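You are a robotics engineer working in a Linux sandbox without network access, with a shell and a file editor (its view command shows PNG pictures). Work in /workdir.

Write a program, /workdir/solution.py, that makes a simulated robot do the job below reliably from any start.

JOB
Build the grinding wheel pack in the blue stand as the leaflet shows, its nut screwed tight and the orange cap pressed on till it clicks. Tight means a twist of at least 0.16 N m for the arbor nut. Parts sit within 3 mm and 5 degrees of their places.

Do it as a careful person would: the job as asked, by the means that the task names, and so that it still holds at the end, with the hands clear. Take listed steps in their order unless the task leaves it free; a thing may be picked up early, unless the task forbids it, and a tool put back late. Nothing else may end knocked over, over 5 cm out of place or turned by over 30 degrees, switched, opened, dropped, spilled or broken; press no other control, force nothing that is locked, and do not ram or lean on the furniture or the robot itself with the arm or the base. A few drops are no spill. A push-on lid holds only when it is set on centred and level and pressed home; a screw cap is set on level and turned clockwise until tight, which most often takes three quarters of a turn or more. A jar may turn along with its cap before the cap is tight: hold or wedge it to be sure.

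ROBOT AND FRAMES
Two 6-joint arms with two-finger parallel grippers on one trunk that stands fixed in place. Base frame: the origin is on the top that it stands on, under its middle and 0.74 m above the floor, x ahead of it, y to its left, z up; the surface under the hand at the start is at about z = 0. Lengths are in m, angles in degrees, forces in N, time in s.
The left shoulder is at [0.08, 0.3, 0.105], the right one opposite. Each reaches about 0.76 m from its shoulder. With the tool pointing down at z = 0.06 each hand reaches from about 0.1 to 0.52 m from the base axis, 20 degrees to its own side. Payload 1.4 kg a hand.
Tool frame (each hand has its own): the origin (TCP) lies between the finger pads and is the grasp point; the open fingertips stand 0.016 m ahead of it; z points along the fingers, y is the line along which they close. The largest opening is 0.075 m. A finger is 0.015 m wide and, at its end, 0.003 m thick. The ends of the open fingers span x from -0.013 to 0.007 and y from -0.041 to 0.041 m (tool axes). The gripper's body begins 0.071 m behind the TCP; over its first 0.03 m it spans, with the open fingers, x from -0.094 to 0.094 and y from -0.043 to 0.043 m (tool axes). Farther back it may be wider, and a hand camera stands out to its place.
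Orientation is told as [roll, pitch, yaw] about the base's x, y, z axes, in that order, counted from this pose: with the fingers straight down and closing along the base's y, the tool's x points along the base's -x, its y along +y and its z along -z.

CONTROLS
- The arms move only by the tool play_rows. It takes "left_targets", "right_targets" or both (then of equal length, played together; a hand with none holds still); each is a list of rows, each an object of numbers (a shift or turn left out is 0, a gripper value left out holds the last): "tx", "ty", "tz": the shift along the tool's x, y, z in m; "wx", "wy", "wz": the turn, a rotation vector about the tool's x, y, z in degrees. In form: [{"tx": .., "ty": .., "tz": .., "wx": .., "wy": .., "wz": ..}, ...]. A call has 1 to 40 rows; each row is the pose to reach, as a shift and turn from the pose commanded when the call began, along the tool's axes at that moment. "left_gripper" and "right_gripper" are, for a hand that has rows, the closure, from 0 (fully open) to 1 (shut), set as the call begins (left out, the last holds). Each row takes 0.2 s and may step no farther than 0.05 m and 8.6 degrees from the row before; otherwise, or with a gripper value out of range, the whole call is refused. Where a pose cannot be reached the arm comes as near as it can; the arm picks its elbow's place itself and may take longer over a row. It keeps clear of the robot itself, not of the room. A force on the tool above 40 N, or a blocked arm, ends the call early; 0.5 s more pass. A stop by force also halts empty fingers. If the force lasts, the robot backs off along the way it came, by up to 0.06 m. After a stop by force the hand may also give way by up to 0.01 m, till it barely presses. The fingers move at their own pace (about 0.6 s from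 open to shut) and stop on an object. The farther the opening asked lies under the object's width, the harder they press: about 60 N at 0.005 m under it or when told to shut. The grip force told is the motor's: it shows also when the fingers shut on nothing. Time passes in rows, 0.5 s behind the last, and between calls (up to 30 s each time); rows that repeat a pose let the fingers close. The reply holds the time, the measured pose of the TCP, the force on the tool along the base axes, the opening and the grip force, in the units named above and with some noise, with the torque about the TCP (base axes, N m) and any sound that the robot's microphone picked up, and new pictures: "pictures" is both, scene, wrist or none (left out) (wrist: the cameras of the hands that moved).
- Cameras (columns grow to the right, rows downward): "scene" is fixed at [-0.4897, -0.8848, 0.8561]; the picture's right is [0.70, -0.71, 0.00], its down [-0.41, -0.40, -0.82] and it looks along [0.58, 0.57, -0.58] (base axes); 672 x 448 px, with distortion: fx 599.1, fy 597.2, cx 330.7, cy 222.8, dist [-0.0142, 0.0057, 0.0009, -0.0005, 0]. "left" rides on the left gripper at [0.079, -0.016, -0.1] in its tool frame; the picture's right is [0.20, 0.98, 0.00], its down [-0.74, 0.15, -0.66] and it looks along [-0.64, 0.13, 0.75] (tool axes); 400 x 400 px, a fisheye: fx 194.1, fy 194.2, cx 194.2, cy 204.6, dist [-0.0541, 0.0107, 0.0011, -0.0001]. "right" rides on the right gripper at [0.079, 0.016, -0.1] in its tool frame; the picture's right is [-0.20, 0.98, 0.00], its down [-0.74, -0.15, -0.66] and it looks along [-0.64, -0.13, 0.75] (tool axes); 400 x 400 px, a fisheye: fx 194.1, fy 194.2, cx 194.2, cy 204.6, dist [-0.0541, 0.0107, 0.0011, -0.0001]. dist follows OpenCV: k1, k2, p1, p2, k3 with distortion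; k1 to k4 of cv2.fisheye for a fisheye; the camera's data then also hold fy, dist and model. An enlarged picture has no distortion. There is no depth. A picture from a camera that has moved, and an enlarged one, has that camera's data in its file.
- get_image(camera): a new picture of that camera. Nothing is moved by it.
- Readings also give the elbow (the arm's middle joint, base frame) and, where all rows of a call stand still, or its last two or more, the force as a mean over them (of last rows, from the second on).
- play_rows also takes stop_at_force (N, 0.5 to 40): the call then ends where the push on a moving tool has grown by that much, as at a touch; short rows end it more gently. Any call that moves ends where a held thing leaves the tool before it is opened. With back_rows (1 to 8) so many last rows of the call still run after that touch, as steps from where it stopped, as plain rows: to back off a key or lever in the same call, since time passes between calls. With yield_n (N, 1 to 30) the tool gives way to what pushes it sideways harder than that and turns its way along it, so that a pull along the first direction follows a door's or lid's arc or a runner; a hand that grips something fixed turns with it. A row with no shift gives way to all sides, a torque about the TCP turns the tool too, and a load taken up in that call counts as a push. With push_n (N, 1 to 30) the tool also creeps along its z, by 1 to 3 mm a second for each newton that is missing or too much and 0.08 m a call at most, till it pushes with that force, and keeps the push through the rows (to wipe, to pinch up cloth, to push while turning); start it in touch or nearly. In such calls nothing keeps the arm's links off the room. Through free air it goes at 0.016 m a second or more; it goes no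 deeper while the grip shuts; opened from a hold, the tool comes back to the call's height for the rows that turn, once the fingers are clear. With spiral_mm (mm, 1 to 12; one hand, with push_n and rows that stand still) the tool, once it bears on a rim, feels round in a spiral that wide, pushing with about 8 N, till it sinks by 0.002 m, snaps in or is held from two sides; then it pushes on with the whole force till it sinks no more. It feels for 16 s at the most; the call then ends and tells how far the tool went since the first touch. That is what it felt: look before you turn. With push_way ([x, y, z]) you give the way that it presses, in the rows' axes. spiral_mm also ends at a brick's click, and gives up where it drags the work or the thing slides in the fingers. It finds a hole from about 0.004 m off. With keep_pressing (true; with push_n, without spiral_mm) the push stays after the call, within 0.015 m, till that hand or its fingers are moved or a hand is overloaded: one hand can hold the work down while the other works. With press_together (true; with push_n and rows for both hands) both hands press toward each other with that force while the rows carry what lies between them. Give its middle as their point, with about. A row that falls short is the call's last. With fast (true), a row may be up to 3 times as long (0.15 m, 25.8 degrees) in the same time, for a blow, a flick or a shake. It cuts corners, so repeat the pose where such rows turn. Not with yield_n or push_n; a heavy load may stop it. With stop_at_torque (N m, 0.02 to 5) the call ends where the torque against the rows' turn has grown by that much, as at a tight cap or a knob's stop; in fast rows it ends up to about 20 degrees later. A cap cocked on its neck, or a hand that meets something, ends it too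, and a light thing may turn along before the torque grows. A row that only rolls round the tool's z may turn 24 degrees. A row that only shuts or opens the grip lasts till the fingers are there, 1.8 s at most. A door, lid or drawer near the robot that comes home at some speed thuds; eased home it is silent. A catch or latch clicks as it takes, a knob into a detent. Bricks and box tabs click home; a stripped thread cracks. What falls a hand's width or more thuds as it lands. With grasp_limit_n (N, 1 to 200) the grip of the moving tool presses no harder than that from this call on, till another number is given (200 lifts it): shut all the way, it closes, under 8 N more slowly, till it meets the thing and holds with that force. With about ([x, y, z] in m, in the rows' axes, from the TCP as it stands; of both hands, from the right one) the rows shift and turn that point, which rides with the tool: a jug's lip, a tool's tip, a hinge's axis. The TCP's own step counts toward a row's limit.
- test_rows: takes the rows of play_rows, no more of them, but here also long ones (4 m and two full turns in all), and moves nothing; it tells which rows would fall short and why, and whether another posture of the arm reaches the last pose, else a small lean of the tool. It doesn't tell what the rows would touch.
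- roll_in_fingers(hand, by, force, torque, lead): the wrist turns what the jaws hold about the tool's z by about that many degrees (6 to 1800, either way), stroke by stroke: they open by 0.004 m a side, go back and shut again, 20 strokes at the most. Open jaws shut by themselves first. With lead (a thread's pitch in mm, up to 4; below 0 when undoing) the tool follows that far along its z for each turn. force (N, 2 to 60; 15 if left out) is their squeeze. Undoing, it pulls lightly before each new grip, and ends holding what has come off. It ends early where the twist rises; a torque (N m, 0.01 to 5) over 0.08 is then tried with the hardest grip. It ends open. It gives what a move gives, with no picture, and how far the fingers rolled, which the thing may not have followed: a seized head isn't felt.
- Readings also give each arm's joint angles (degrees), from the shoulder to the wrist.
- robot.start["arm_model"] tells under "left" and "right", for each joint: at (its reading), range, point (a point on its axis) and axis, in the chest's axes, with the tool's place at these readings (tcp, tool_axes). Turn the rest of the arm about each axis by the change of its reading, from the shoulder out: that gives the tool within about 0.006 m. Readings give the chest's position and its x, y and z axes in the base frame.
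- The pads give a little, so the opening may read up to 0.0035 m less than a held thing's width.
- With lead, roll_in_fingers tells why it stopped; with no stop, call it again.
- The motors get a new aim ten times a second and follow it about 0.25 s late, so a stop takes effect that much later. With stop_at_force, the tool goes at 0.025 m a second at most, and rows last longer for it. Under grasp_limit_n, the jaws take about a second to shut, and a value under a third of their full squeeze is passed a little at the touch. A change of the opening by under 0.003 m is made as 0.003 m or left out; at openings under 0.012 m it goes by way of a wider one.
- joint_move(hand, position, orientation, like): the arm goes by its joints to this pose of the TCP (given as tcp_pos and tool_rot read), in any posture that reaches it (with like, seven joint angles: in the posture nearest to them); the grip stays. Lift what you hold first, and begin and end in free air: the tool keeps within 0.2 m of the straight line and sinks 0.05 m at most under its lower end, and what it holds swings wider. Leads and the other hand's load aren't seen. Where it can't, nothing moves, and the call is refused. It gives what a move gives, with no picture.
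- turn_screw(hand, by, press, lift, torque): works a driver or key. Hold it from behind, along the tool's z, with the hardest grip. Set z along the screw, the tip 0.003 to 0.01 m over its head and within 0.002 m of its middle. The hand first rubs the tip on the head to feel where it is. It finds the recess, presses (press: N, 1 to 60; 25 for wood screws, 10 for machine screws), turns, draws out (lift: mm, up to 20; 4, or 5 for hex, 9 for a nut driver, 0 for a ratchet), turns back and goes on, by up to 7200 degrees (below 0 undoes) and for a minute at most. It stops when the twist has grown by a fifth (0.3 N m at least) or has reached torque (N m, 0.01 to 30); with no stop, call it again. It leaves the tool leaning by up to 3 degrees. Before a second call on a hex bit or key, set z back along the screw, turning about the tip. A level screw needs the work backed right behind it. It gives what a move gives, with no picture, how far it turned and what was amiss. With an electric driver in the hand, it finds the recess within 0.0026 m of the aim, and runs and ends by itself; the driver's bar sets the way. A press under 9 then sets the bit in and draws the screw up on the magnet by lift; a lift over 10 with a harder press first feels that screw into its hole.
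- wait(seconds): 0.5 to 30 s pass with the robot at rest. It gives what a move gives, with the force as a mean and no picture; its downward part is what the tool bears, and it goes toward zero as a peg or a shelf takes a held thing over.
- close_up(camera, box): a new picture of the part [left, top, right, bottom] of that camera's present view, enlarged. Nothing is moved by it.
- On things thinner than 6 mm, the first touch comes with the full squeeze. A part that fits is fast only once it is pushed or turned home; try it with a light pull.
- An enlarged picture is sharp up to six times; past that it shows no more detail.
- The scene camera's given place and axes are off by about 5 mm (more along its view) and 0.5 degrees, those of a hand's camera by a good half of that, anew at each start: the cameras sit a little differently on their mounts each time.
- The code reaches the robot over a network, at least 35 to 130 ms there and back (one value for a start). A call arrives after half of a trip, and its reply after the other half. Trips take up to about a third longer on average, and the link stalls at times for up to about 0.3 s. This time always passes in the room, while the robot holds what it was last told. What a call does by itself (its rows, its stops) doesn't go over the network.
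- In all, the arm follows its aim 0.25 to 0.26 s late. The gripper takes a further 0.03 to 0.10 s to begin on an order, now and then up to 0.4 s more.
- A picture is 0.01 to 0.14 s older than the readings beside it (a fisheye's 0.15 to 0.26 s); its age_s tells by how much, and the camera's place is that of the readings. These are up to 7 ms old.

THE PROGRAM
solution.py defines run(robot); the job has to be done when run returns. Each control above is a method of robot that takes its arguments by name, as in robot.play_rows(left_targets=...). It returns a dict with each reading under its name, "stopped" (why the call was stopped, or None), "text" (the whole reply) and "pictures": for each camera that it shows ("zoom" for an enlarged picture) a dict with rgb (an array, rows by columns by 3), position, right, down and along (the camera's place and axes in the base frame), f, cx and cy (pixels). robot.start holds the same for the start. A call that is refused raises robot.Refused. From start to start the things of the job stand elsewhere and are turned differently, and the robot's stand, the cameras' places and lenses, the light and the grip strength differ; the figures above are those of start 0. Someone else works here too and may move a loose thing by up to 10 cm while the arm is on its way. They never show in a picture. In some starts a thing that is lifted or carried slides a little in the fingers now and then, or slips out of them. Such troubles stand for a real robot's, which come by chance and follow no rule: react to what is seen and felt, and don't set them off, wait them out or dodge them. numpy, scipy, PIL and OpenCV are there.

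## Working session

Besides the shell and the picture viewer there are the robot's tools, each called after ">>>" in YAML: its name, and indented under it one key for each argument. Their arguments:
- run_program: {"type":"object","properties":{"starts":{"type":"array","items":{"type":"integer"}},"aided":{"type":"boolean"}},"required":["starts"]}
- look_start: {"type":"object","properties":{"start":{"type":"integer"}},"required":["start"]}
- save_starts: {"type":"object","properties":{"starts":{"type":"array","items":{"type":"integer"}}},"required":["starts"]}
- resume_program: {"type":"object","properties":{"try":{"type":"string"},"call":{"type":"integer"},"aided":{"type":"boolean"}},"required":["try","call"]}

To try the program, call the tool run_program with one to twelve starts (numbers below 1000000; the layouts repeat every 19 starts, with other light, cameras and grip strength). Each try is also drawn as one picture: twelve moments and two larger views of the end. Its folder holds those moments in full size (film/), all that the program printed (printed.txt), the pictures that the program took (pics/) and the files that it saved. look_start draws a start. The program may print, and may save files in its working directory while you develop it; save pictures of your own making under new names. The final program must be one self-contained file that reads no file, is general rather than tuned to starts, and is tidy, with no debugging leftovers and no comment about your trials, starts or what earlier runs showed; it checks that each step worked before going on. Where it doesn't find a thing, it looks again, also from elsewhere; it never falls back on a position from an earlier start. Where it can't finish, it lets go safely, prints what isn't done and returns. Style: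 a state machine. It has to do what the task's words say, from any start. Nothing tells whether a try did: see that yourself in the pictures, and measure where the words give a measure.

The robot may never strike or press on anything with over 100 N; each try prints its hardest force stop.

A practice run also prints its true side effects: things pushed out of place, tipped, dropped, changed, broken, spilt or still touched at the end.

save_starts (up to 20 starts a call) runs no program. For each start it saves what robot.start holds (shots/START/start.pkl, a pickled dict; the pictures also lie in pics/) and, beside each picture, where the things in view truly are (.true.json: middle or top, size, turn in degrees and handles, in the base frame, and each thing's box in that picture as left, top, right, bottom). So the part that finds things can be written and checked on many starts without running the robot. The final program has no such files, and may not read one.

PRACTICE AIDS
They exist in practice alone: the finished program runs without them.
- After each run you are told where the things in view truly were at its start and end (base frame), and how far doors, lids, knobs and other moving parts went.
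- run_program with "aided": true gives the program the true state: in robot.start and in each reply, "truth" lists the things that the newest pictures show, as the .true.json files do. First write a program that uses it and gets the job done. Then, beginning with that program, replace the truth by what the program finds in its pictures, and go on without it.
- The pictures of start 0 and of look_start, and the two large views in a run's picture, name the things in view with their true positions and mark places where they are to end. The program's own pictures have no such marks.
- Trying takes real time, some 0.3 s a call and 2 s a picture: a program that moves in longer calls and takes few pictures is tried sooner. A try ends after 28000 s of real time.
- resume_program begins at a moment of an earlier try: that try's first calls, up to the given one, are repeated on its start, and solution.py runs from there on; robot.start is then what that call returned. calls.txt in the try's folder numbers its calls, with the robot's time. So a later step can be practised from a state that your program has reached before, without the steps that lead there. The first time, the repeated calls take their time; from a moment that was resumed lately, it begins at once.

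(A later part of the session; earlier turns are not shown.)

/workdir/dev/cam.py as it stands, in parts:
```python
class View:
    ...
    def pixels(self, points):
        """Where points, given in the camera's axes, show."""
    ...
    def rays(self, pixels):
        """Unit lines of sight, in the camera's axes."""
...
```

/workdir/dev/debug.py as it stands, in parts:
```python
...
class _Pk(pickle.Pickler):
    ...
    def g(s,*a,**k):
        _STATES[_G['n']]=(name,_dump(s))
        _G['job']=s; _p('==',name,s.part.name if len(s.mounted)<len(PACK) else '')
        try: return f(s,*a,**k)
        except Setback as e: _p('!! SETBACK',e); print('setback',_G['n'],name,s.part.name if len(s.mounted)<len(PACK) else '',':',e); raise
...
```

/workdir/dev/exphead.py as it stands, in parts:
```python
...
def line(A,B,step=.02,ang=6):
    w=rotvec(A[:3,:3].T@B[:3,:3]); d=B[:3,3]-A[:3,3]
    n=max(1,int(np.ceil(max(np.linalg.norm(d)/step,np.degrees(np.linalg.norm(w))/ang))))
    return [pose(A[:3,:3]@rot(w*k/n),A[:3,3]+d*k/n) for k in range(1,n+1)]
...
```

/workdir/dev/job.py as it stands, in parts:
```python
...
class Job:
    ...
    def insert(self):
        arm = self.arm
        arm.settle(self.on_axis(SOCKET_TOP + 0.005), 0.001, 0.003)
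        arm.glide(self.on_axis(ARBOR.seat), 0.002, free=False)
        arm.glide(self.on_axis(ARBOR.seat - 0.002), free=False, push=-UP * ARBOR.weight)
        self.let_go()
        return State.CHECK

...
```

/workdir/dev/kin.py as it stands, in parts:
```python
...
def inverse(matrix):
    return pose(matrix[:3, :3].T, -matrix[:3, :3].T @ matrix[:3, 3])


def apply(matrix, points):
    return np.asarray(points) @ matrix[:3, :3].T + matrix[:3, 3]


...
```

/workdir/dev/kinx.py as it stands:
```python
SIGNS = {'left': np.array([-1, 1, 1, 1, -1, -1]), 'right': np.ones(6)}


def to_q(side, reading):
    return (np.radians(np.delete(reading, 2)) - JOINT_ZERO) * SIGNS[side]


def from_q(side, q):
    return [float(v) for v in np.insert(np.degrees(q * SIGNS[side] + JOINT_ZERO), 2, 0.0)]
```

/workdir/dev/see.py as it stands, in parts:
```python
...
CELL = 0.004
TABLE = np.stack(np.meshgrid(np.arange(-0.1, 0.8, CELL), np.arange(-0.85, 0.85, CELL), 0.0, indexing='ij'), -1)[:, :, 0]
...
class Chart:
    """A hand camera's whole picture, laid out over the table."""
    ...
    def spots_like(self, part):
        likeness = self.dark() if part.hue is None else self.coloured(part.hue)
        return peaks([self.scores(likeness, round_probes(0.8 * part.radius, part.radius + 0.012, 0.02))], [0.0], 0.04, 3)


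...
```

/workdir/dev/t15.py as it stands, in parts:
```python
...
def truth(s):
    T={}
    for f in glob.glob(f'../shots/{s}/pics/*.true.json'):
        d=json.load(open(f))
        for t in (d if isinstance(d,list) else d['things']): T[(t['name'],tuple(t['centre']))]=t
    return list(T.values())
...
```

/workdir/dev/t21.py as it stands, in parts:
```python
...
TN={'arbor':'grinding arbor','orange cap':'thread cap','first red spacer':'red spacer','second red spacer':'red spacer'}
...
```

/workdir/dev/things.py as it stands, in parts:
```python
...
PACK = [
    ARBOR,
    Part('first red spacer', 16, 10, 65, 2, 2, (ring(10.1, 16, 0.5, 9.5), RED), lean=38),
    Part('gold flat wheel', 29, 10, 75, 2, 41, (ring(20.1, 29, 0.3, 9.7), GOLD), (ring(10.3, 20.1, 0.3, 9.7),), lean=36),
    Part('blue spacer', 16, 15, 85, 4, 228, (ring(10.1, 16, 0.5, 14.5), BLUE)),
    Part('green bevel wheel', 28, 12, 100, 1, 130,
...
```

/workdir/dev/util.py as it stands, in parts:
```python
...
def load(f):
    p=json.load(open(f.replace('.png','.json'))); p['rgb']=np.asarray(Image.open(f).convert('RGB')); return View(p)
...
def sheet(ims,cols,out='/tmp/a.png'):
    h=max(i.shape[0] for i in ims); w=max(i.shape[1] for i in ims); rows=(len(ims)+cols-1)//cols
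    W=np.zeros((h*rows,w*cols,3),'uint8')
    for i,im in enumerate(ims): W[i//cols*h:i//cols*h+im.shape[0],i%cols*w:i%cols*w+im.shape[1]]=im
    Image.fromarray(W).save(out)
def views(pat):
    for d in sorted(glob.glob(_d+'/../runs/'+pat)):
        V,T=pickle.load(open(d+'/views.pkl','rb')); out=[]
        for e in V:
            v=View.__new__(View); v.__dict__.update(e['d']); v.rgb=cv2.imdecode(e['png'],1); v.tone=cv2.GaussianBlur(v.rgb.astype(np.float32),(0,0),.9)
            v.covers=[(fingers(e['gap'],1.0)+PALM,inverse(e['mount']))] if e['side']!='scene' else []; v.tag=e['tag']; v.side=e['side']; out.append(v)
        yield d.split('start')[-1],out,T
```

```bash
cd /workdir/dev && for f in debug.py shim.py x1.py x2.py x3.py util.py t21.py t15.py t20.py mkres.py ../fits.py; do echo "#### $f"; cat $f; done; ls ../runs ../shots
```

```text
#### debug.py


# ===== DEBUG LAYER =====
import pickle, time, traceback, functools as _ft
np.set_printoptions(precision=1, suppress=True, linewidth=200)
_U=np.array([1e3]*3+[57.3]*3); _LOG=open('log.txt','w'); _IMS=[]; _FITS=[]; _G={'n':0,'truth':{},'t':0}
def _p(*a): print('[%d %.0fs]'%(_G['n'],_G['t']),*a,file=_LOG,flush=True)
class _Robot:
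    def __init__(s,r): s.r=r; s.start=r.start; s.Refused=r.Refused; s._see(r.start)
    def _see(s,o):
        if o.get('truth'):
            names={t['name'] for t in o['truth']}
            for n in names:
                new=[t for t in o['truth'] if t['name']==n]
                _G['truth'][n]=new+[t for t in _G['truth'].get(n,[]) if all(t['centre']!=u['centre'] for u in new)][:(2 if n=='red spacer' else 1)-len(new)]
    def __getattr__(s,name):
        def call(**k):
            o=getattr(s.r,name)(**k); _G['n']+=1; _G['t']=o.get('time_s',_G['t']); s._see(o)
            extra=[l for l in o['text'].split('\n') if l and not l.startswith(('left_','right_','chest','time_s','truth')) and 'joints allow' not in l and 'icture' not in l]
            if extra and name not in ('close_up','get_image'): _p('   TEXT',name,extra)
            return o
        return call
def _draw(view,solids,placed,label):
    img=(255*(view.rgb/255)**.7).astype('uint8')
    try:
        _,at,n,_,o=contour(view,solids,placed,7)
        for a,oo in zip(at,o): cv2.circle(img,tuple(int(v*16) for v in a),12,(255,0,255) if oo else (0,255,255),-1,cv2.LINE_AA,4)
    except Exception: pass
    img=cv2.resize(img,(400,400)); cv2.putText(img,label,(4,18),0,.55,(0,0,0),3); cv2.putText(img,label,(4,18),0,.55,(255,255,0),1)
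    return img
_TN={'arbor':'grinding arbor','orange cap':'thread cap','first red spacer':'red spacer','second red spacer':'red spacer'}
_locate=locate
def locate(view,solids,guess,doubt,*a,**k):
    f=_locate(view,solids,guess,doubt,*a,**k)
    part=[p for p in PACK if p.solids is solids]; name=part[0].name if part else 'stand' if solids[0] is STAND[0] else 'other'
    s=''
    if part and _G['truth'].get(_TN.get(name,name)):
        c=apply(f.placed,UP*part[0].height/2); t=min(_G['truth'][_TN.get(name,name)],key=lambda t:np.linalg.norm(t['centre']-c))
        s='| vs truth %s tilt %s'%((c-t['centre'])*1000,t['tilt'])
    _p('  fit#%d'%len(_IMS),name,'m %.2f'%f.match,'at',f.placed[:3,3]*1000,'tilt %.1f'%np.degrees(np.arccos(np.clip(f.placed[2,2],-1,1))),'moved',difference(f.placed,guess)*_U,s)
    _IMS.append(cv2.imencode('.jpg',_draw(view,solids,inverse(view.frame)@f.placed,'%d %s %.2f'%(len(_IMS),name,f.match))[...,::-1],[1,88])[1])
    _FITS.append(dict(name=name,n=getattr(view,'_n',0),frame=view.frame,guess=guess,doubt=doubt,fit=tuple(f),a=a))
    return f
_vi=View.__init__
def _vinit(s,p): _vi(s,p); s._n=_G['n']
View.__init__=_vinit
_follow=Arm.follow
def _fol(s,path,gap=None,**k):
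    _follow(s,path,gap,**k); r=s.reply
    _p('    move',s.side[0],len(path),'miss',difference(s.tool,fk(s.side,path[-1]))*_U,'lead',np.degrees(s.lead),'F',np.array(r.get(s.side+'_mean force',r[s.side+'_ft_force'])),'T',r[s.side+'_wrist_torque'],'z %.1f'%(s.tool[2,3]*1000))
Arm.follow=_fol
_grip=Arm.grip
def _gr(s,*a,**k): _grip(s,*a,**k); _p('    grip',a,'gap %.1f'%(s.gap*1000),s.reply[s.side+'_gripper_force'])
Arm.grip=_gr
import io, zlib, base64
_STATES={}
_CLS={c.__name__:c for c in list(globals().values()) if isinstance(c,type) and c.__module__==Job.__module__}
class _Pk(pickle.Pickler):
    def persistent_id(s,o):
        if isinstance(o,Part): return ('part',PACK.index(o))
        if isinstance(o,_Robot): return ('robot',0)
        if isinstance(o,type) and _CLS.get(o.__name__) is o: return ('cls',o.__name__)
        if isinstance(o,np.ndarray) and o.size>50000: return ('none',0)
def _dump(job):
    b=io.BytesIO(); _Pk(b).dump(job); return base64.b64encode(zlib.compress(b.getvalue())).decode()
def _undump(txt,robot):
    u=pickle.Unpickler(io.BytesIO(zlib.decompress(base64.b64decode(txt))))
    class U(pickle.Unpickler):
        def persistent_load(s,p): return {'part':lambda:PACK[p[1]],'robot':lambda:robot,'cls':lambda:_CLS[p[1]],'none':lambda:None}[p[0]]()
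    return U(io.BytesIO(zlib.decompress(base64.b64decode(txt)))).load()
def _wrap(name):
    f=getattr(Job,name)
    def g(s,*a,**k):
        _STATES[_G['n']]=(name,_dump(s))
        _G['job']=s; _p('==',name,s.part.name if len(s.mounted)<len(PACK) else '')
        try: return f(s,*a,**k)
        except Setback as e: _p('!! SETBACK',e); print('setback',_G['n'],name,s.part.name if len(s.mounted)<len(PACK) else '',':',e); raise
    setattr(Job,name,g)
for _s in State:
    if hasattr(Job,_s.name.lower()): _wrap(_s.name.lower())
_pg=Job.plan_grasp
def _plan(s,*a,**k):
    g=_pg(s,*a,**k)
    if g: _p('  grasp',g.arm.side,'turn %.0f lean %.0f lift %s'%(np.degrees(g.heading-g.arm.bearing(a[1][:3,3])),np.degrees(g.lean),g.lift),g.mounts)
    return g
Job.plan_grasp=_plan
_run=run
def run(robot):
    t=time.process_time()
    try: _run(_Robot(robot))
    except Setback: pass
    except Exception: print(traceback.format_exc()[-700:])
    finally:
        pickle.dump(_STATES,open('states.pkl','wb')); pickle.dump((_IMS,_FITS),open('fits.pkl','wb')); print('calls',_G['n'],'cpu %.0f'%(time.process_time()-t))
#### shim.py

def _survey(s):
    for arm in s.arms:
        arm.glide(pose(tool_axes(0,.35),arm.tool[:3,3]+UP*.11),.02,rest=2,free=False); arm.anchor()
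    for arm in s.arms: s.park(arm); arm.picture()
    s.robot.get_image(camera='scene')
    T=_G['truth']; P=lambda t:pose(rot(UP*np.radians(t['yaw']+90)),[*t['centre'][:2],0])
    s.furniture=leaflet_blocks(P(T['leaflet'][0])@pose(position=[-.096,0,0]))+board_blocks(P(T['wheel board'][0]),False)+board_blocks(P(T['spacer board'][0]),True)
    s.boards=[P(T['wheel board'][0]),P(T['spacer board'][0])]
    C=Calibration(s.arms,P(T['arbor stand'][0]))
    for arm in s.arms:
        b=arm.bearing(C.stand[:3,3]); r=np.linalg.norm(C.stand[:3,3]-BASES[arm.side])
        for db,out,z,turn,lean in ((.25,.22,.21,-.5,.4),(-.2,.25,.21,.5,.35),(0,.2,.2,0,.22),(0,r-.06,.22,0,.75),(0,r-.01,.2,0,.7 if r>.48 else .5)):
            t=pose(tool_axes(b+turn,lean),BASES[arm.side]+level(b+db)*out+UP*z)
            if s.space(arm).room_at(t)>.005: s.travel(arm,t); (C.see_fingers(arm) if db else 0); C.see_stand(arm)
        arm.picture(); s.park(arm)
    s.stand=C.stand
    for arm in s.arms: _p(arm.side,np.degrees(arm.errors[:6]),arm.errors[18:]*_U)
    _p('stand vs truth',difference(C.stand,P(T['arbor stand'][0]))*_U)
    for part in PACK:
        t=T[_TN.get(part.name,part.name)][-1 if 'second' in part.name else 0]
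        s.lying[part]=pose(position=np.array(t['centre'])-UP*part.height/2)
    return State.PICK
Job.survey=_survey
#### x1.py

def _tr(tag=''):
    T=_G['truth']; f=lambda n:'%s %s y%s t%s'%(n[-5:],T[n][0]['centre'],T[n][0]['yaw'],T[n][0]['tilt'])
    _p('  TRUTH',tag,f('arbor nut'),f('grinding arbor'),f('arbor stand'))
def _turn(s,z,a,b,push=0.,pitch=0.0,**k):
    n=int(abs(a-b)/6)+1
    s.arm.follow([reach(s.arm.side,s.on_axis(z+pitch*(t-a)/360,np.radians(t))) for t in np.linspace(a,b,n+1)[1:]],push=push,**k)
def _screw(s):
    global _p
    arm=s.arm
    ok=[t for t in range(-100,101,5) if s.space(arm,alone=True).room_at(s.on_axis(.186,np.radians(t)))>0]; _p('range',ok)
    hi,lo=min(55,ok[-1]),max(-55,ok[0])
    _turn(s,.192,0,hi); s.axis=s.look_at_stand(); s.look_at_load()
    arm.settle(s.on_axis(.185,np.radians(hi)),.001,.002); _tr('hover')
    arm.glide(s.on_axis(.168,np.radians(hi)),.002,free=False); _tr()
    P=_p
    for k in range(30):
        _p=lambda *a: P(*a) if 'move' not in a[0] and 'grip' not in a[0] else 0
        _STATES[_G['n']]=('screw',_dump(s))
        z=max(.158,.168-k*.0015*(hi-lo)/360)+.001
        if _G['truth']['arbor nut'][0]['centre'][2]<.1645:
            _p=P; y0=_G['truth']['grinding arbor'][0]['yaw']; ts=np.linspace(hi,lo,9); done=0
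            for a,b in zip(ts,ts[1:]):
                _turn(s,z,a,b,push=0,free=False); _tr('turn %.0f -> %.1f'%(b,s.load_height*1000))
                done+=abs(_G['truth']['grinding arbor'][0]['yaw']-y0)>5 or abs(arm.reply[arm.side+'_wrist_torque'][2])>.3
                if done>=3: return State.FINISH
        else: _turn(s,z,hi,lo,push=2,free=False); _tr('stroke %s -> %.1f T %s'%(k,s.load_height*1000,arm.reply[arm.side+'_wrist_torque']))
        arm.grip(.054); _turn(s,z,lo,hi); arm.settle(s.on_axis(z-.0005,np.radians(hi)),.0015,.0015); arm.grip(0)
    return State.FINISH
Job.screw=_screw
#### x2.py

def _tr(tag=''):
    T=_G['truth']; f=lambda n:'%s %s y%s t%s'%(n[-5:],T[n][0]['centre'],T[n][0]['yaw'],T[n][0]['tilt'])
    _p('  TRUTH',tag,f('arbor nut'),f('grinding arbor'),f('arbor stand'))
def _turn(s,z,a,b,push=0.,pitch=0.0,**k):
    n=int(abs(a-b)/6)+1
    s.arm.follow([reach(s.arm.side,s.on_axis(z+pitch*(t-a)/360,np.radians(t))) for t in np.linspace(a,b,n+1)[1:]],push=push,**k)
def _screw(s):
    global _p
    arm=s.arm; z=.160; P=_p; _p=lambda *a: P(*a) if 'move' not in a[0] and 'grip' not in a[0] else 0
    arm.picture()
    arm.grip(.054); _turn(s,z,55,20); at=20
    for d,f in ((1,None),(1,20),(1,25),(1,30),(-1,None),(-1,0),(-1,10),(-1,20),(1,33)):
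        if at!=20*d: _turn(s,z,at,20*d)
        if f is not None: arm.settle(s.on_axis(z,np.radians(20*d)),.0015,.0015); arm.grip(0); arm.glide(arm.tool,push=-f/2*UP,free=False)
        _turn(s,z,20*d,-20*d,push=-(f or 0)*UP,free=False,rest=2); at=-20*d
        r=arm.reply; F=np.array(r[arm.side+'_ft_force']); T=np.array(r[arm.side+'_wrist_torque'])+np.cross(arm.tool[:3,3]-arm.load[:3,3],F)
        _tr('%s %s F %s Tz %.2f z %.1f rel %.0f'%(d,f,F,T[2],s.load_height*1000,(_G['truth']['arbor nut'][0]['yaw']-_G['truth']['grinding arbor'][0]['yaw'])%360))
        arm.glide(s.on_axis(z,np.radians(at)),free=False); arm.grip(.054)
    _p=P; arm.part=None
    return State.CHECK
Job.screw=_screw
def _press(s):
    arm=s.arm
    _STATES[_G['n']]=('press',_dump(s))
    arm.settle(s.on_axis(.185),.001,.003)
    arm.glide(s.on_axis(.175),.002,free=False); _tr(_G['truth']['thread cap'])
    for f in (3,6,9,12,15,18,22,26):
        arm.glide(s.on_axis(s.load_height),push=-f*UP,free=False); _tr((f,s.load_height,_G['truth']['thread cap'][0]['centre'],_G['truth']['thread cap'][0]['tilt']))
    s.look_at_load(); s.let_go()
    return State.CHECK
Job.press=_press
#### x3.py

def _survey2(s):
    V=[]
    def keep(tag,arm,v):
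        V.append(dict(tag=tag,side=arm.side if arm else 'scene',png=cv2.imencode('.png',v.rgb)[1],d={k:x for k,x in v.__dict__.items() if k not in('rgb','tone','covers')},gap=arm.gap if arm else 0,mount=arm.mount if arm else 0))
    for arm in s.arms:
        arm.glide(pose(tool_axes(0,.35),arm.tool[:3,3]+UP*.11),.02,free=False); arm.anchor()
    def go(arm,h,r,z,lean):
        h*=np.sign(BASES[arm.side][1]); s.travel(arm,pose(tool_axes(h,lean),BASES[arm.side]+level(h)*r+UP*z))
    for arm in s.arms: go(arm,-.65,.22,.22,.35)
    for arm in s.arms: keep('first',arm,arm.picture())
    for arm in s.arms: s.park(arm); arm.picture()
    keep('scene',None,View(s.robot.get_image(camera='scene')['pictures']['scene']))
    T=_G['truth']; P=lambda t:pose(rot(UP*np.radians(t['yaw']+90)),[*t['centre'][:2],0])
    s.furniture=leaflet_blocks(P(T['leaflet'][0])@pose(position=[-.096,0,0]))
    C=Calibration(s.arms,P(T['arbor stand'][0]))
    for arm in s.arms:
        b=arm.bearing(C.stand[:3,3]); r=np.linalg.norm(C.stand[:3,3]-BASES[arm.side])
        for db,out,z,turn,lean in ((.25,.22,.21,-.5,.4),(-.2,.25,.21,.5,.35),(0,.2,.2,0,.22),(0,r-.06,.22,0,.75),(0,r-.01,.2,0,.7 if r>.48 else .5)):
            t=pose(tool_axes(b+turn,lean),BASES[arm.side]+level(b+db)*out+UP*z)
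            if s.space(arm).room_at(t)>.005: s.travel(arm,t); (C.see_fingers(arm) if lean<.45 else 0); C.see_stand(arm)
        s.park(arm)
    for arm in s.arms:
        for k,(h,r,z,lean) in enumerate(((.7,.24,.22,.35),(0,.24,.22,.35),(-.65,.24,.22,.35),(-1.25,.24,.22,.35),(-1.1,.19,.15,0.),(.5,.19,.15,0.))):
            go(arm,h,r,z,lean); keep('sweep%d'%k,arm,arm.picture())
            for n,ts in T.items():
                for t in ts:
                    c=np.array(t['centre']); p=[p for p in PACK if _TN.get(p.name,p.name)==n]
                    if p and c[1]*BASES[arm.side][1]>0 and abs(arm.bearing(c)-arm.q[0])<(.42 if k<4 else .9) and (k<4)==(np.hypot(*(c-BASES[arm.side])[:2])>.19):
                        keep(('zoom',PACK.index(p[0]),t),arm,arm.zoom(p[0].outline(.02)+c-UP*p[0].height/2))
        s.park(arm)
    pickle.dump((V,T),open('views.pkl','wb'))
    return State.FINISH
Job.survey=_survey2
#### util.py
import sys, pickle, json, glob, os
_d=os.path.dirname(os.path.abspath(__file__))
for f in ('kin.py','cam.py','shapes.py','things.py','arm.py','room.py','see.py','kinx.py'): exec(compile(open(_d+'/'+f).read(),f,'exec'))
np.set_printoptions(precision=2, suppress=True, linewidth=200)
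from PIL import Image
def load(f):
    p=json.load(open(f.replace('.png','.json'))); p['rgb']=np.asarray(Image.open(f).convert('RGB')); return View(p)
def draw(view,bodies,placed,k=2,gamma=.7,img=None,normals=False):
    if img is None: img=cv2.resize((255*(view.rgb/255)**gamma).astype('uint8'),None,fx=k,fy=k,interpolation=cv2.INTER_CUBIC)
    _,at,n,_,o=contour(view,bodies,placed)
    for a,nn,oo in zip(at,n,o):
        p=((a+.5)*k-.5)
        cv2.circle(img,tuple(int(v*16) for v in p),12,(255,0,255) if oo else (0,255,255),-1,cv2.LINE_AA,4)
        if normals and oo: cv2.line(img,tuple(int(v) for v in p),tuple(int(v) for v in p+8*nn),(255,255,0))
    return img
def sheet(ims,cols,out='/tmp/a.png'):
    h=max(i.shape[0] for i in ims); w=max(i.shape[1] for i in ims); rows=(len(ims)+cols-1)//cols
    W=np.zeros((h*rows,w*cols,3),'uint8')
    for i,im in enumerate(ims): W[i//cols*h:i//cols*h+im.shape[0],i%cols*w:i%cols*w+im.shape[1]]=im
    Image.fromarray(W).save(out)
def views(pat):
    for d in sorted(glob.glob(_d+'/../runs/'+pat)):
        V,T=pickle.load(open(d+'/views.pkl','rb')); out=[]
        for e in V:
            v=View.__new__(View); v.__dict__.update(e['d']); v.rgb=cv2.imdecode(e['png'],1); v.tone=cv2.GaussianBlur(v.rgb.astype(np.float32),(0,0),.9)
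            v.covers=[(fingers(e['gap'],1.0)+PALM,inverse(e['mount']))] if e['side']!='scene' else []; v.tag=e['tag']; v.side=e['side']; out.append(v)
        yield d.split('start')[-1],out,T
#### t21.py
from util import *
import time
U=np.array([1e3]*3+[57.3]*3); np.set_printoptions(precision=0)
P=lambda t:pose(rot(UP*np.radians(t['yaw']+90)),[*t['centre'][:2],0])
D=lambda a,b:(difference(a,b)*U)[[0,1,5]]
TN={'arbor':'grinding arbor','orange cap':'thread cap','first red spacer':'red spacer','second red spacer':'red spacer'}
if __name__=='__main__':
 for s,V,T in views('020*'):
    t0=time.time(); o=[s]
    for v in V:
        if v.tag=='first': c=stand_spots(Chart(v)); o+=['st %.2f/%.2f'%(c[0][0],c[1][0]),D(c[0][1],P(T['arbor stand'][0]))]
    C=[Chart(v) for v in V if v.tag in('sweep1','sweep2','sweep3')]
    B=find_boards(C)
    for b in B: o+=['b',min((D(b,P(T[n][0])) for n in('wheel board','spacer board')),key=np.linalg.norm)]
    for b in find_leaflets(C): o+=['leaf',D(b,P(T['leaflet'][0])@pose(position=[-.096,0,0]))]
    for b in find_dusters(C): o+=['du',(b[:2,3]-T['duster'][0]['centre'][:2])*1000]
    print(*o,'%.0fs'%(time.time()-t0))
#### t15.py
from util import *
import time
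def truth(s):
    T={}
    for f in glob.glob(f'../shots/{s}/pics/*.true.json'):
        d=json.load(open(f))
        for t in (d if isinstance(d,list) else d['things']): T[(t['name'],tuple(t['centre']))]=t
    return list(T.values())
if __name__=='__main__':
  for s in range(19):
    T=truth(s); g=lambda n:[t for t in T if t['name']==n][0]
    P=lambda t:pose(rot(UP*np.radians(t['yaw']+90)),[*t['centre'][:2],0])
    S=P(g('arbor stand')); out=f"{s} {S[:2,3]}"
    for side in ('left','right'):
        sp=Space(side,ROBOT_BODY+leaflet_blocks(P(g('leaflet'))@pose(position=[-.096,0,0])),hand_balls(.04))
        h=np.arctan2(*(S[:3,3]-BASES[side])[1::-1])
        ok=[l for l in range(0,56,2) if sp.room_at(pose(position=S[:3,3]+UP*.193)@grasp_pose(PACK[1],h,np.radians(l)))>0]
        out+=f" {side} r {np.linalg.norm(S[:3,3]-BASES[side]):.2f} {ok[:1]+ok[-1:]}"
    print(out)
  q=ik('left',pose(tool_axes(0,.5),[.3,.3,.2])); t=time.time(); sp=Space('left',ROBOT_BODY*9,hand_balls(.04))
  for i in range(100): sp.clearance(q)
  print((time.time()-t)/100,len(sp.hand))
#### t20.py
from util import *
import time
def replay(pat):
  for d in sorted(glob.glob('../runs/'+pat)):
    I,F=pickle.load(open(d+'/fits.pkl','rb'))
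    zs=sorted(glob.glob(d+'/pics/*zoom.png'),key=lambda z:int(os.path.basename(z).split('_')[0])); ns=[int(l.split()[0]) for l in open(d+'/calls.txt') if 'close_up' in l]; Z=dict(zip(ns[-len(zs):],zs)); print(d,len(zs),len(ns))
    for k,f in enumerate(F):
        z=Z.get(f['n'])
        if z:
            v=load(z); v.frame=f['frame']; yield d,k,f,v
if __name__=='__main__':
  for d,k,f,v in replay('012*'):
    p=[p for p in PACK if p.name==f['name']]
    if not p: continue
    t=time.time(); g=locate(v,p[0].solids,f['guess'],f['doubt'])
    df=difference(unspun(g.placed),unspun(f['fit'][0]))*([1e3]*3+[57.3]*3)
    if abs(df).max()>.5 or abs(g.match-f['fit'][2])>.1: print(d[-7:],k,f['name'],'%.2f %.2f'%(f['fit'][2],g.match),df,'%.2f'%(time.time()-t))
#### mkres.py
import sys,pickle,glob
d=sorted(glob.glob(f'/workdir/runs/{sys.argv[1]}'))[-1]; S=pickle.load(open(d+'/states.pkl','rb')); n=int(sys.argv[2]); name,txt=S[n]
open('res.py','w').write(f"""
def _run(robot):
    _G['n']={n}
    job=_undump({txt!r},robot); state=State[{name.upper()!r}]
    if hasattr(job,'work'): return job.work(state)
    while state is not State.FINISH: state=getattr(job,state.name.lower())()
""")
print(d,n,name)
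#### ../fits.py
import sys,pickle,cv2,numpy as np,glob
d=sorted(glob.glob(f'/workdir/runs/{sys.argv[1]}'))[-1]; I,F=pickle.load(open(d+'/fits.pkl','rb'))
idx=[]
for a in sys.argv[2:]:
    if '-' in a: x,y=a.split('-'); idx+=range(int(x),min(int(y)+1,len(I)))
    else: idx.append(int(a))
n=len(idx); cols=min(n,4) if n<=12 else 6 if n<=30 else 8; s=400 if n<=12 else 300 if n<=30 else 230
W=np.zeros((s*((n+cols-1)//cols),s*cols,3),'uint8')
for k,i in enumerate(idx): W[k//cols*s:k//cols*s+s,k%cols*s:k%cols*s+s]=cv2.resize(cv2.imdecode(I[i],1),(s,s),interpolation=cv2.INTER_AREA)
cv2.imwrite('/tmp/a.png',W); print(d,len(I))
../runs:
002_start3
003_start6
003_start7
004_start1
005_start1
005_start12
005_start15
006_start7
007_start10
007_start14
008_start3
009_start3
010_start6
011_start3
012_start15
012_start3
013_start15
014_start15
015_start15
016_start15
017_start15
018_start15
019_start15
020_start11
020_start12
020_start16
020_start18
020_start4
020_start5
020_start6
020_start7
020_start9

../shots:
0
1
10
11
12
13
14
15
16
17
18
19
2
3
4
5
6
7
8
9
```

View /workdir/start0/pics/000_scene.png

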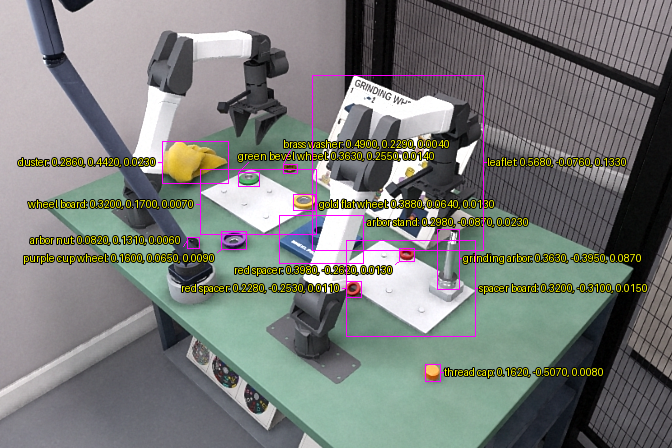

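```bash
cd /workdir/dev && cat > t22.py <<'EOF'
from util import *
from t21 import TN
import time
for s,V,T in views('020*'):
    t0=time.time()
    C=[Chart(v) for v in V if str(v.tag).startswith('sweep')]
    o=[]
    for p in PACK[1:]:
        if 'second' in p.name: continue
        ts=T.get(TN.get(p.name,p.name),[]); tr=[0]*len(ts); fs=[]
        for c in C:
            for sc,pl in c.spots_like(p):
                d=[np.linalg.norm(pl[:2,3]-t['centre'][:2]) for t in ts]
                if d and min(d)<.03: tr[int(np.argmin(d))]=max(tr[int(np.argmin(d))],sc)
                else: 
                    near=min(((np.linalg.norm(pl[:2,3]-t['centre'][:2]),n) for n,x in T.items() for t in x))
                    fs.append((sc,near[1][:6] if near[0]<.03 or near[1]=='duster' and near[0]<.12 else '%.2f,%.2f'%tuple(pl[:2,3])))
        f=max(fs); n=sum(x[0]>min(tr+[1]) for x in fs)
        o.append('%s %s|%.2f %s n%d'%(p.name.split()[-2][:4],','.join('%.2f'%x for x in tr),*f,n))
    print(s,'; '.join(o),'%.0fs'%(time.time()-t0))
EOF
python t22.py
python - <<'EOF'
import sys; sys.path.insert(0,'/workdir/dev')
from util import *
for s,V,T in views('020*start6'):
    sheet([v.rgb for v in V if str(v.tag).startswith('sweep')],4)
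EOF
```

```text
11 red 0.73,0.77|0.70 0.18,-0.34 n0; flat 0.76|0.57 duster n0; blue 0.75|0.69 0.16,-0.41 n0; beve 0.52|0.40 duster n0; cup 0.74|0.26 0.72,-0.20 n0; yell 0.81|0.75 brass  n0; bras 0.78|0.65 yellow n0; arbo 0.84|0.86 0.56,0.10 n2; oran 0.77|0.70 0.57,-0.08 n0 4s
12 red 0.78,0.78|0.76 0.44,-0.24 n0; flat 0.77|0.52 duster n0; blue 0.77|0.42 0.77,0.17 n0; beve 0.57|0.29 0.27,0.40 n0; cup 0.73|0.33 0.76,-0.13 n0; yell 0.76|0.72 brass  n0; bras 0.75|0.70 0.46,0.40 n0; arbo 0.88|0.81 0.56,0.16 n0; oran 0.77|0.73 0.58,0.10 n0 4s
16 red 0.71,0.78|0.73 0.38,-0.19 n1; flat 0.78|0.61 duster n0; blue 0.77|0.70 0.27,-0.35 n0; beve 0.56|0.49 0.33,0.17 n0; cup 0.71|0.26 0.70,-0.25 n0; yell 0.80|0.72 brass  n0; bras 0.66|0.69 0.39,-0.01 n1; arbo 0.00|0.86 0.46,0.19 n36; oran 0.79|0.77 0.18,-0.25 n0 4s
18 red 0.76,0.76|0.39 0.79,0.21 n0; flat 0.76|0.50 duster n0; blue 0.00|0.77 0.54,-0.14 n36; beve 0.59|0.46 0.34,0.43 n0; cup 0.65|0.27 0.77,0.03 n0; yell 0.78|0.73 brass  n0; bras 0.72|0.67 yellow n0; arbo 0.84|0.85 0.45,0.39 n1; oran 0.78|0.73 0.54,0.20 n0 4s
4 red 0.75,0.78|0.65 0.72,0.01 n0; flat 0.78|0.62 0.75,-0.33 n0; blue 0.79|0.63 0.38,-0.25 n0; beve 0.51|0.50 0.34,0.13 n0; cup 0.71|0.22 0.49,-0.35 n0; yell 0.80|0.70 0.53,0.08 n0; bras 0.00|0.71 yellow n36; arbo 0.89|0.82 0.52,-0.01 n0; oran 0.73|0.71 0.18,-0.30 n0 3s
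5 red 0.78,0.77|0.78 0.49,-0.15 n2; flat 0.78|0.52 duster n0; blue 0.78|0.49 0.48,0.11 n0; beve 0.45|0.39 0.36,0.41 n0; cup 0.70|0.27 0.42,0.23 n0; yell 0.79|0.64 brass  n0; bras 0.75|0.74 yellow n0; arbo 0.87|0.84 0.53,0.28 n0; oran 0.81|0.70 0.53,0.21 n0 4s
6 red 0.77,0.78|0.67 0.70,-0.17 n0; flat 0.76|0.62 0.71,-0.32 n0; blue 0.77|0.42 0.26,-0.13 n0; beve 0.52|0.27 0.76,-0.02 n0; cup 0.66|0.66 0.44,0.17 n1; yell 0.81|0.74 brass  n0; bras 0.77|0.70 yellow n0; arbo 0.88|0.82 0.50,0.03 n0; oran 0.81|0.73 0.24,-0.19 n0 4s
7 red 0.76,0.77|0.68 0.26,-0.38 n0; flat 0.79|0.52 duster n0; blue 0.79|0.47 0.30,-0.00 n0; beve 0.61|0.45 0.34,0.32 n0; cup 0.71|0.31 0.78,-0.13 n0; yell 0.80|0.74 brass  n0; bras 0.73|0.65 yellow n0; arbo 0.79|0.82 0.59,0.20 n5; oran 0.77|0.70 0.55,0.09 n0 4s
9 red 0.78,0.77|0.61 0.77,-0.20 n0; flat 0.76|0.57 duster n0; blue 0.79|0.44 arbor  n0; beve 0.51|0.37 0.42,-0.25 n0; cup 0.72|0.24 0.80,0.03 n0; yell 0.79|0.73 brass  n0; bras 0.75|0.64 yellow n0; arbo 0.86|0.81 0.57,0.05 n0; oran 0.79|0.68 0.55,-0.04 n0 3s
```

View /tmp/a.png

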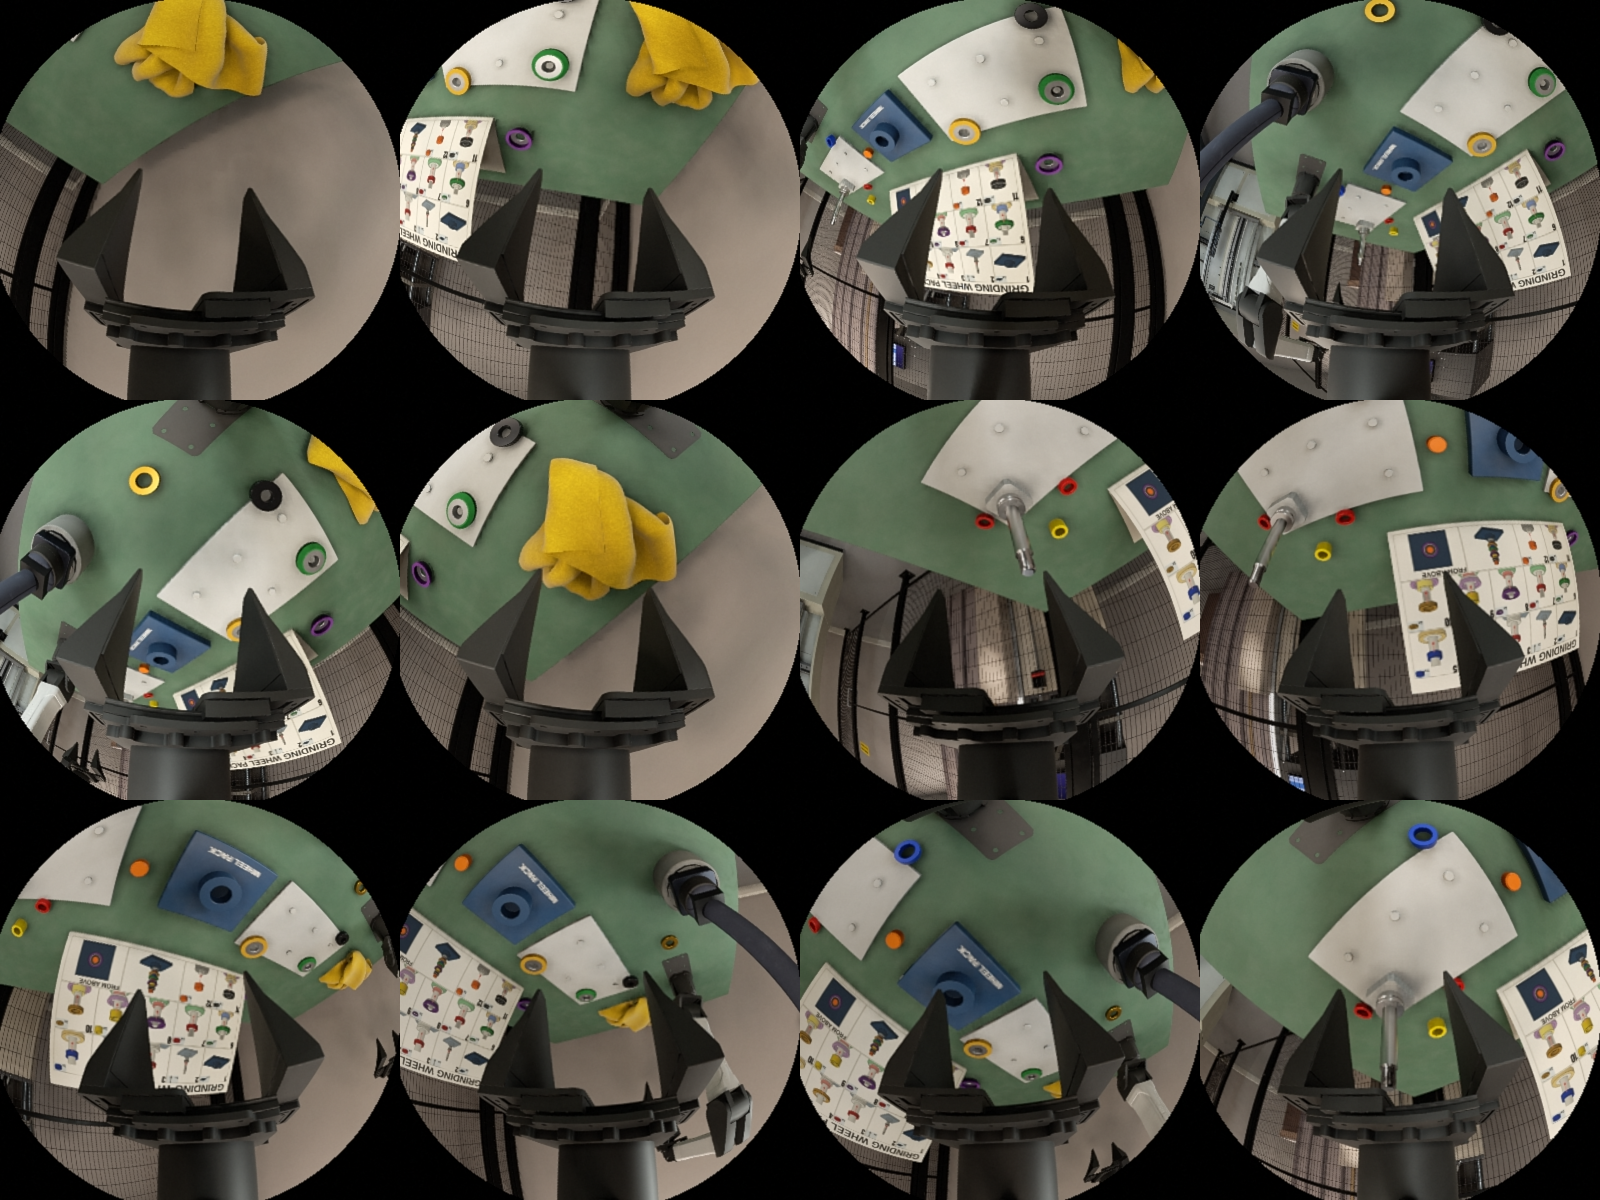

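```bash
cd /workdir/dev && cat > t23.py <<'EOF'
from t15 import *
v=load('../shots/0/pics/000_scene.png')
for px in ((20,447),(100,405),(150,378)):
    r=v.told[:3,:3]@v.rays(px); o=v.told[:3,3]; print('floor',o+r*(-.74-o[2])/r[2])
for px in ((35,187),(200,135),(648,277),(415,447)):
    r=v.told[:3,:3]@v.rays(px); o=v.told[:3,3]; print('table',o+r*(-o[2])/r[2])
for s in range(19):
    T=truth(s); g=lambda n:np.array([t for t in T if t['name']==n][0]['centre'])
    P=[t for t in T if t['name'] not in('duster','leaflet','wheel board','spacer board','arbor stand')]
    S=g('arbor stand'); ys=np.array([t['centre'][1] for t in P])-S[1]
    print(s,S[:2],'mid',round((g('wheel board')[1]+g('spacer board')[1])/2-S[1],3),'parts dy %.2f %.2f'%(ys.min(),ys.max()),len(P),'duster',[round(t['centre'][1]-S[1],2) for t in T if t['name']=='duster'], [t['size'] for t in T if t['name']=='duster'])
EOF
python t23.py
python - <<'EOF'
import sys; sys.path.insert(0,'/workdir/dev')
from util import *
sheet([np.asarray(Image.open(f'/workdir/shots/{s}/pics/000_scene.png').convert('RGB')) for s in (6,5,18,11)],2)
EOF
```

```text
floor [-0.37  0.54 -0.74]
floor [-0.13  0.51 -0.74]
floor [ 0.05  0.49 -0.74]
table [-0.06  0.66  0.  ]
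table [0.43 0.59 0.  ]
table [ 0.72 -0.68  0.  ]
table [ 0.02 -0.58  0.  ]Traceback (most recent call last):
  File "/workdir/dev/t23.py", line 11, in <module>
    print(s,S[:2],'mid',round((g('wheel board')[1]+g('spacer board')[1])/2-S[1],3),'parts dy %.2f %.2f'%(ys.min(),ys.max()),len(P),'duster',[round(t['centre'][1]-S[1],2) for t in T if t['name']=='duster'], [t['size'] for t in T if t['name']=='duster'])
                                                                                                                                                                                                               ~^^^^^^^^
KeyError: 'size'
```

View /tmp/a.png

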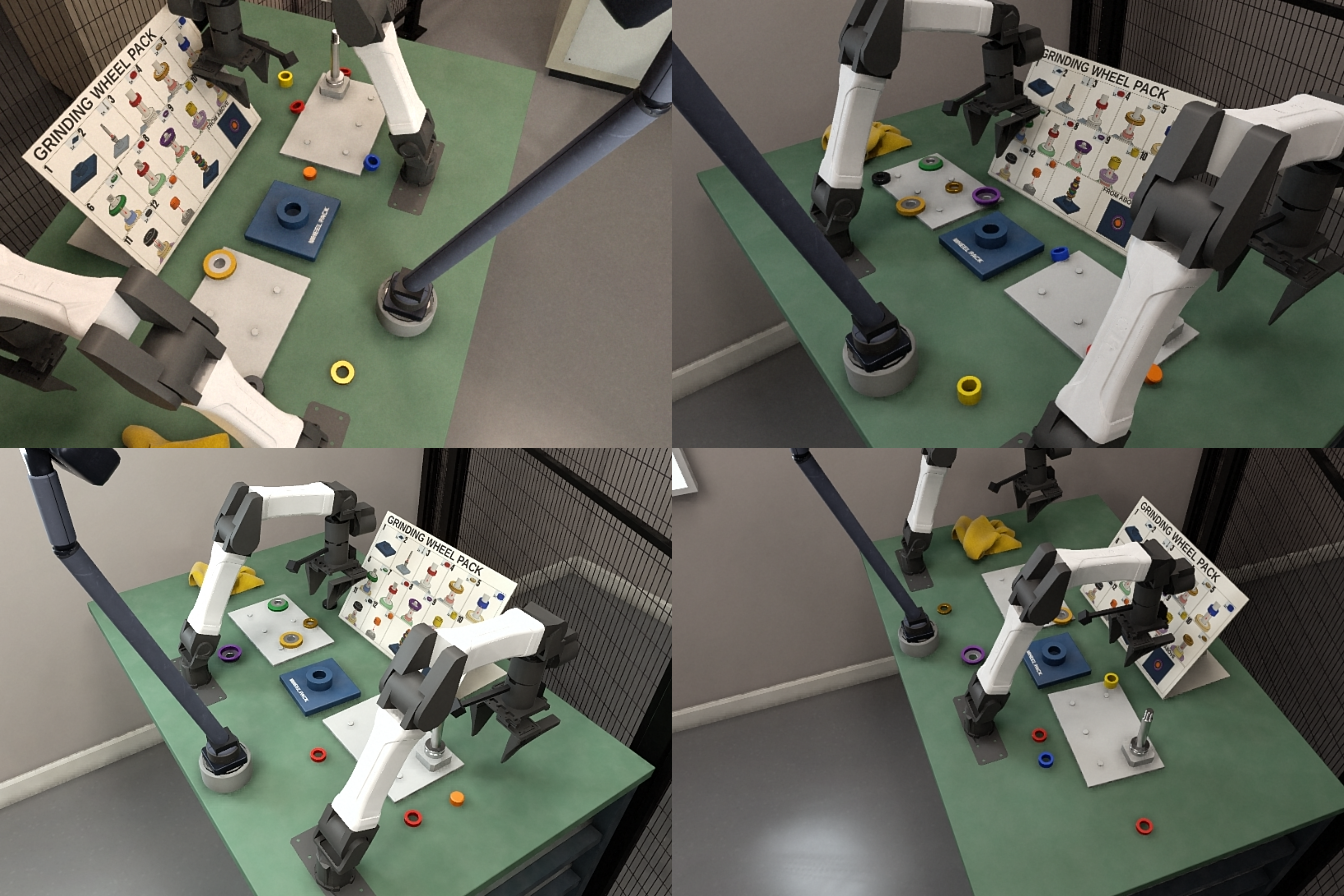

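```bash
cd /workdir/dev && sed -i "s/, \[t\['size'\] for t in T if t\['name'\]=='duster'\])/,[t['yaw']+90 for t in T if t['name']=='leaflet'])/" t23.py && python t23.py | tail -19; python - <<'EOF'
import sys; sys.path.insert(0,'/workdir/dev')
from util import *
ims=[]
for s,V,T in views('020*'):
    acc=np.zeros(TABLE.shape); best=np.full(TABLE.shape[:2],9.)
    for v in V:
        if str(v.tag).startswith('sweep'):
            c=Chart(v); L=apply(inverse(v.frame),TABLE); at=v.pixels(L).astype('float32'); h=cv2.remap(c.hidden.astype('float32'),at,None,1,borderValue=1)>0
            d=np.linalg.norm(L,axis=2)+9*h; m=d<best; acc[m]=cv2.remap(v.tone,at,None,1)[m]; best[m]=d[m]
    im=cv2.resize(acc[::-1,::-1].astype('uint8'),None,fx=1.25,fy=1.25); y0=T['arbor stand'][0]['centre'][1]
    for y in (y0+.58,y0-.58): u=int((.85-y)/CELL*1.25); cv2.line(im,(u,0),(u,400),(255,0,0))
    cv2.putText(im,s,(5,20),0,.6,(255,255,0)); ims.append(im)
sheet(ims,3)
EOF
```

```text
0 [ 0.3  -0.09] mid 0.017 parts dy -0.42 0.34 10 duster [np.float64(0.53)] [-5.0]
1 [0.31 0.02] mid 0.005 parts dy -0.35 0.32 11 duster [np.float64(0.52)] [-1.0]
2 [0.32 0.15] mid -0.018 parts dy -0.43 0.38 11 duster [np.float64(0.49)] [-4.0]
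3 [0.27 0.13] mid -0.002 parts dy -0.33 0.33 11 duster [np.float64(0.51)] [-6.0]
4 [ 0.29 -0.15] mid -0.013 parts dy -0.35 0.31 11 duster [np.float64(0.49)] [0.0]
5 [0.29 0.13] mid 0.0 parts dy -0.38 0.33 11 duster [np.float64(0.51)] [2.0]
6 [ 0.25 -0.1 ] mid -0.023 parts dy -0.42 0.32 11 duster [np.float64(0.49)] [-2.0]
7 [0.28 0.03] mid 0.001 parts dy -0.43 0.38 10 duster [np.float64(0.52)] [0.0]
8 [ 0.3  -0.07] mid 0.002 parts dy -0.37 0.33 11 duster [np.float64(0.51)] [1.0]
9 [ 0.28 -0.08] mid 0.008 parts dy -0.42 0.38 11 duster [np.float64(0.52)] [-1.0]
10 [ 0.32 -0.18] mid -0.004 parts dy -0.45 0.31 11 duster [np.float64(0.52)] [-3.0]
11 [ 0.29 -0.18] mid 0.011 parts dy -0.47 0.33 10 duster [np.float64(0.52)] [3.0]
12 [0.29 0.01] mid 0.01 parts dy -0.42 0.39 11 duster [np.float64(0.53)] [-5.0]
13 [ 0.32 -0.09] mid 0.012 parts dy -0.31 0.33 10 duster [np.float64(0.53)] [-1.0]
14 [ 0.22 -0.13] mid 0.006 parts dy -0.45 0.36 11 duster [np.float64(0.52)] [4.0]
15 [0.3  0.03] mid -0.011 parts dy -0.45 0.42 11 duster [np.float64(0.51)] [0.0]
16 [ 0.29 -0.17] mid -0.002 parts dy -0.38 0.34 11 duster [np.float64(0.51)] [-1.0]
17 [0.29 0.03] mid -0.008 parts dy -0.37 0.37 11 duster [np.float64(0.51)] [-1.0]
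18 [0.28 0.11] mid 0.017 parts dy -0.41 0.34 11 duster [np.float64(0.53)] [3.0]
```

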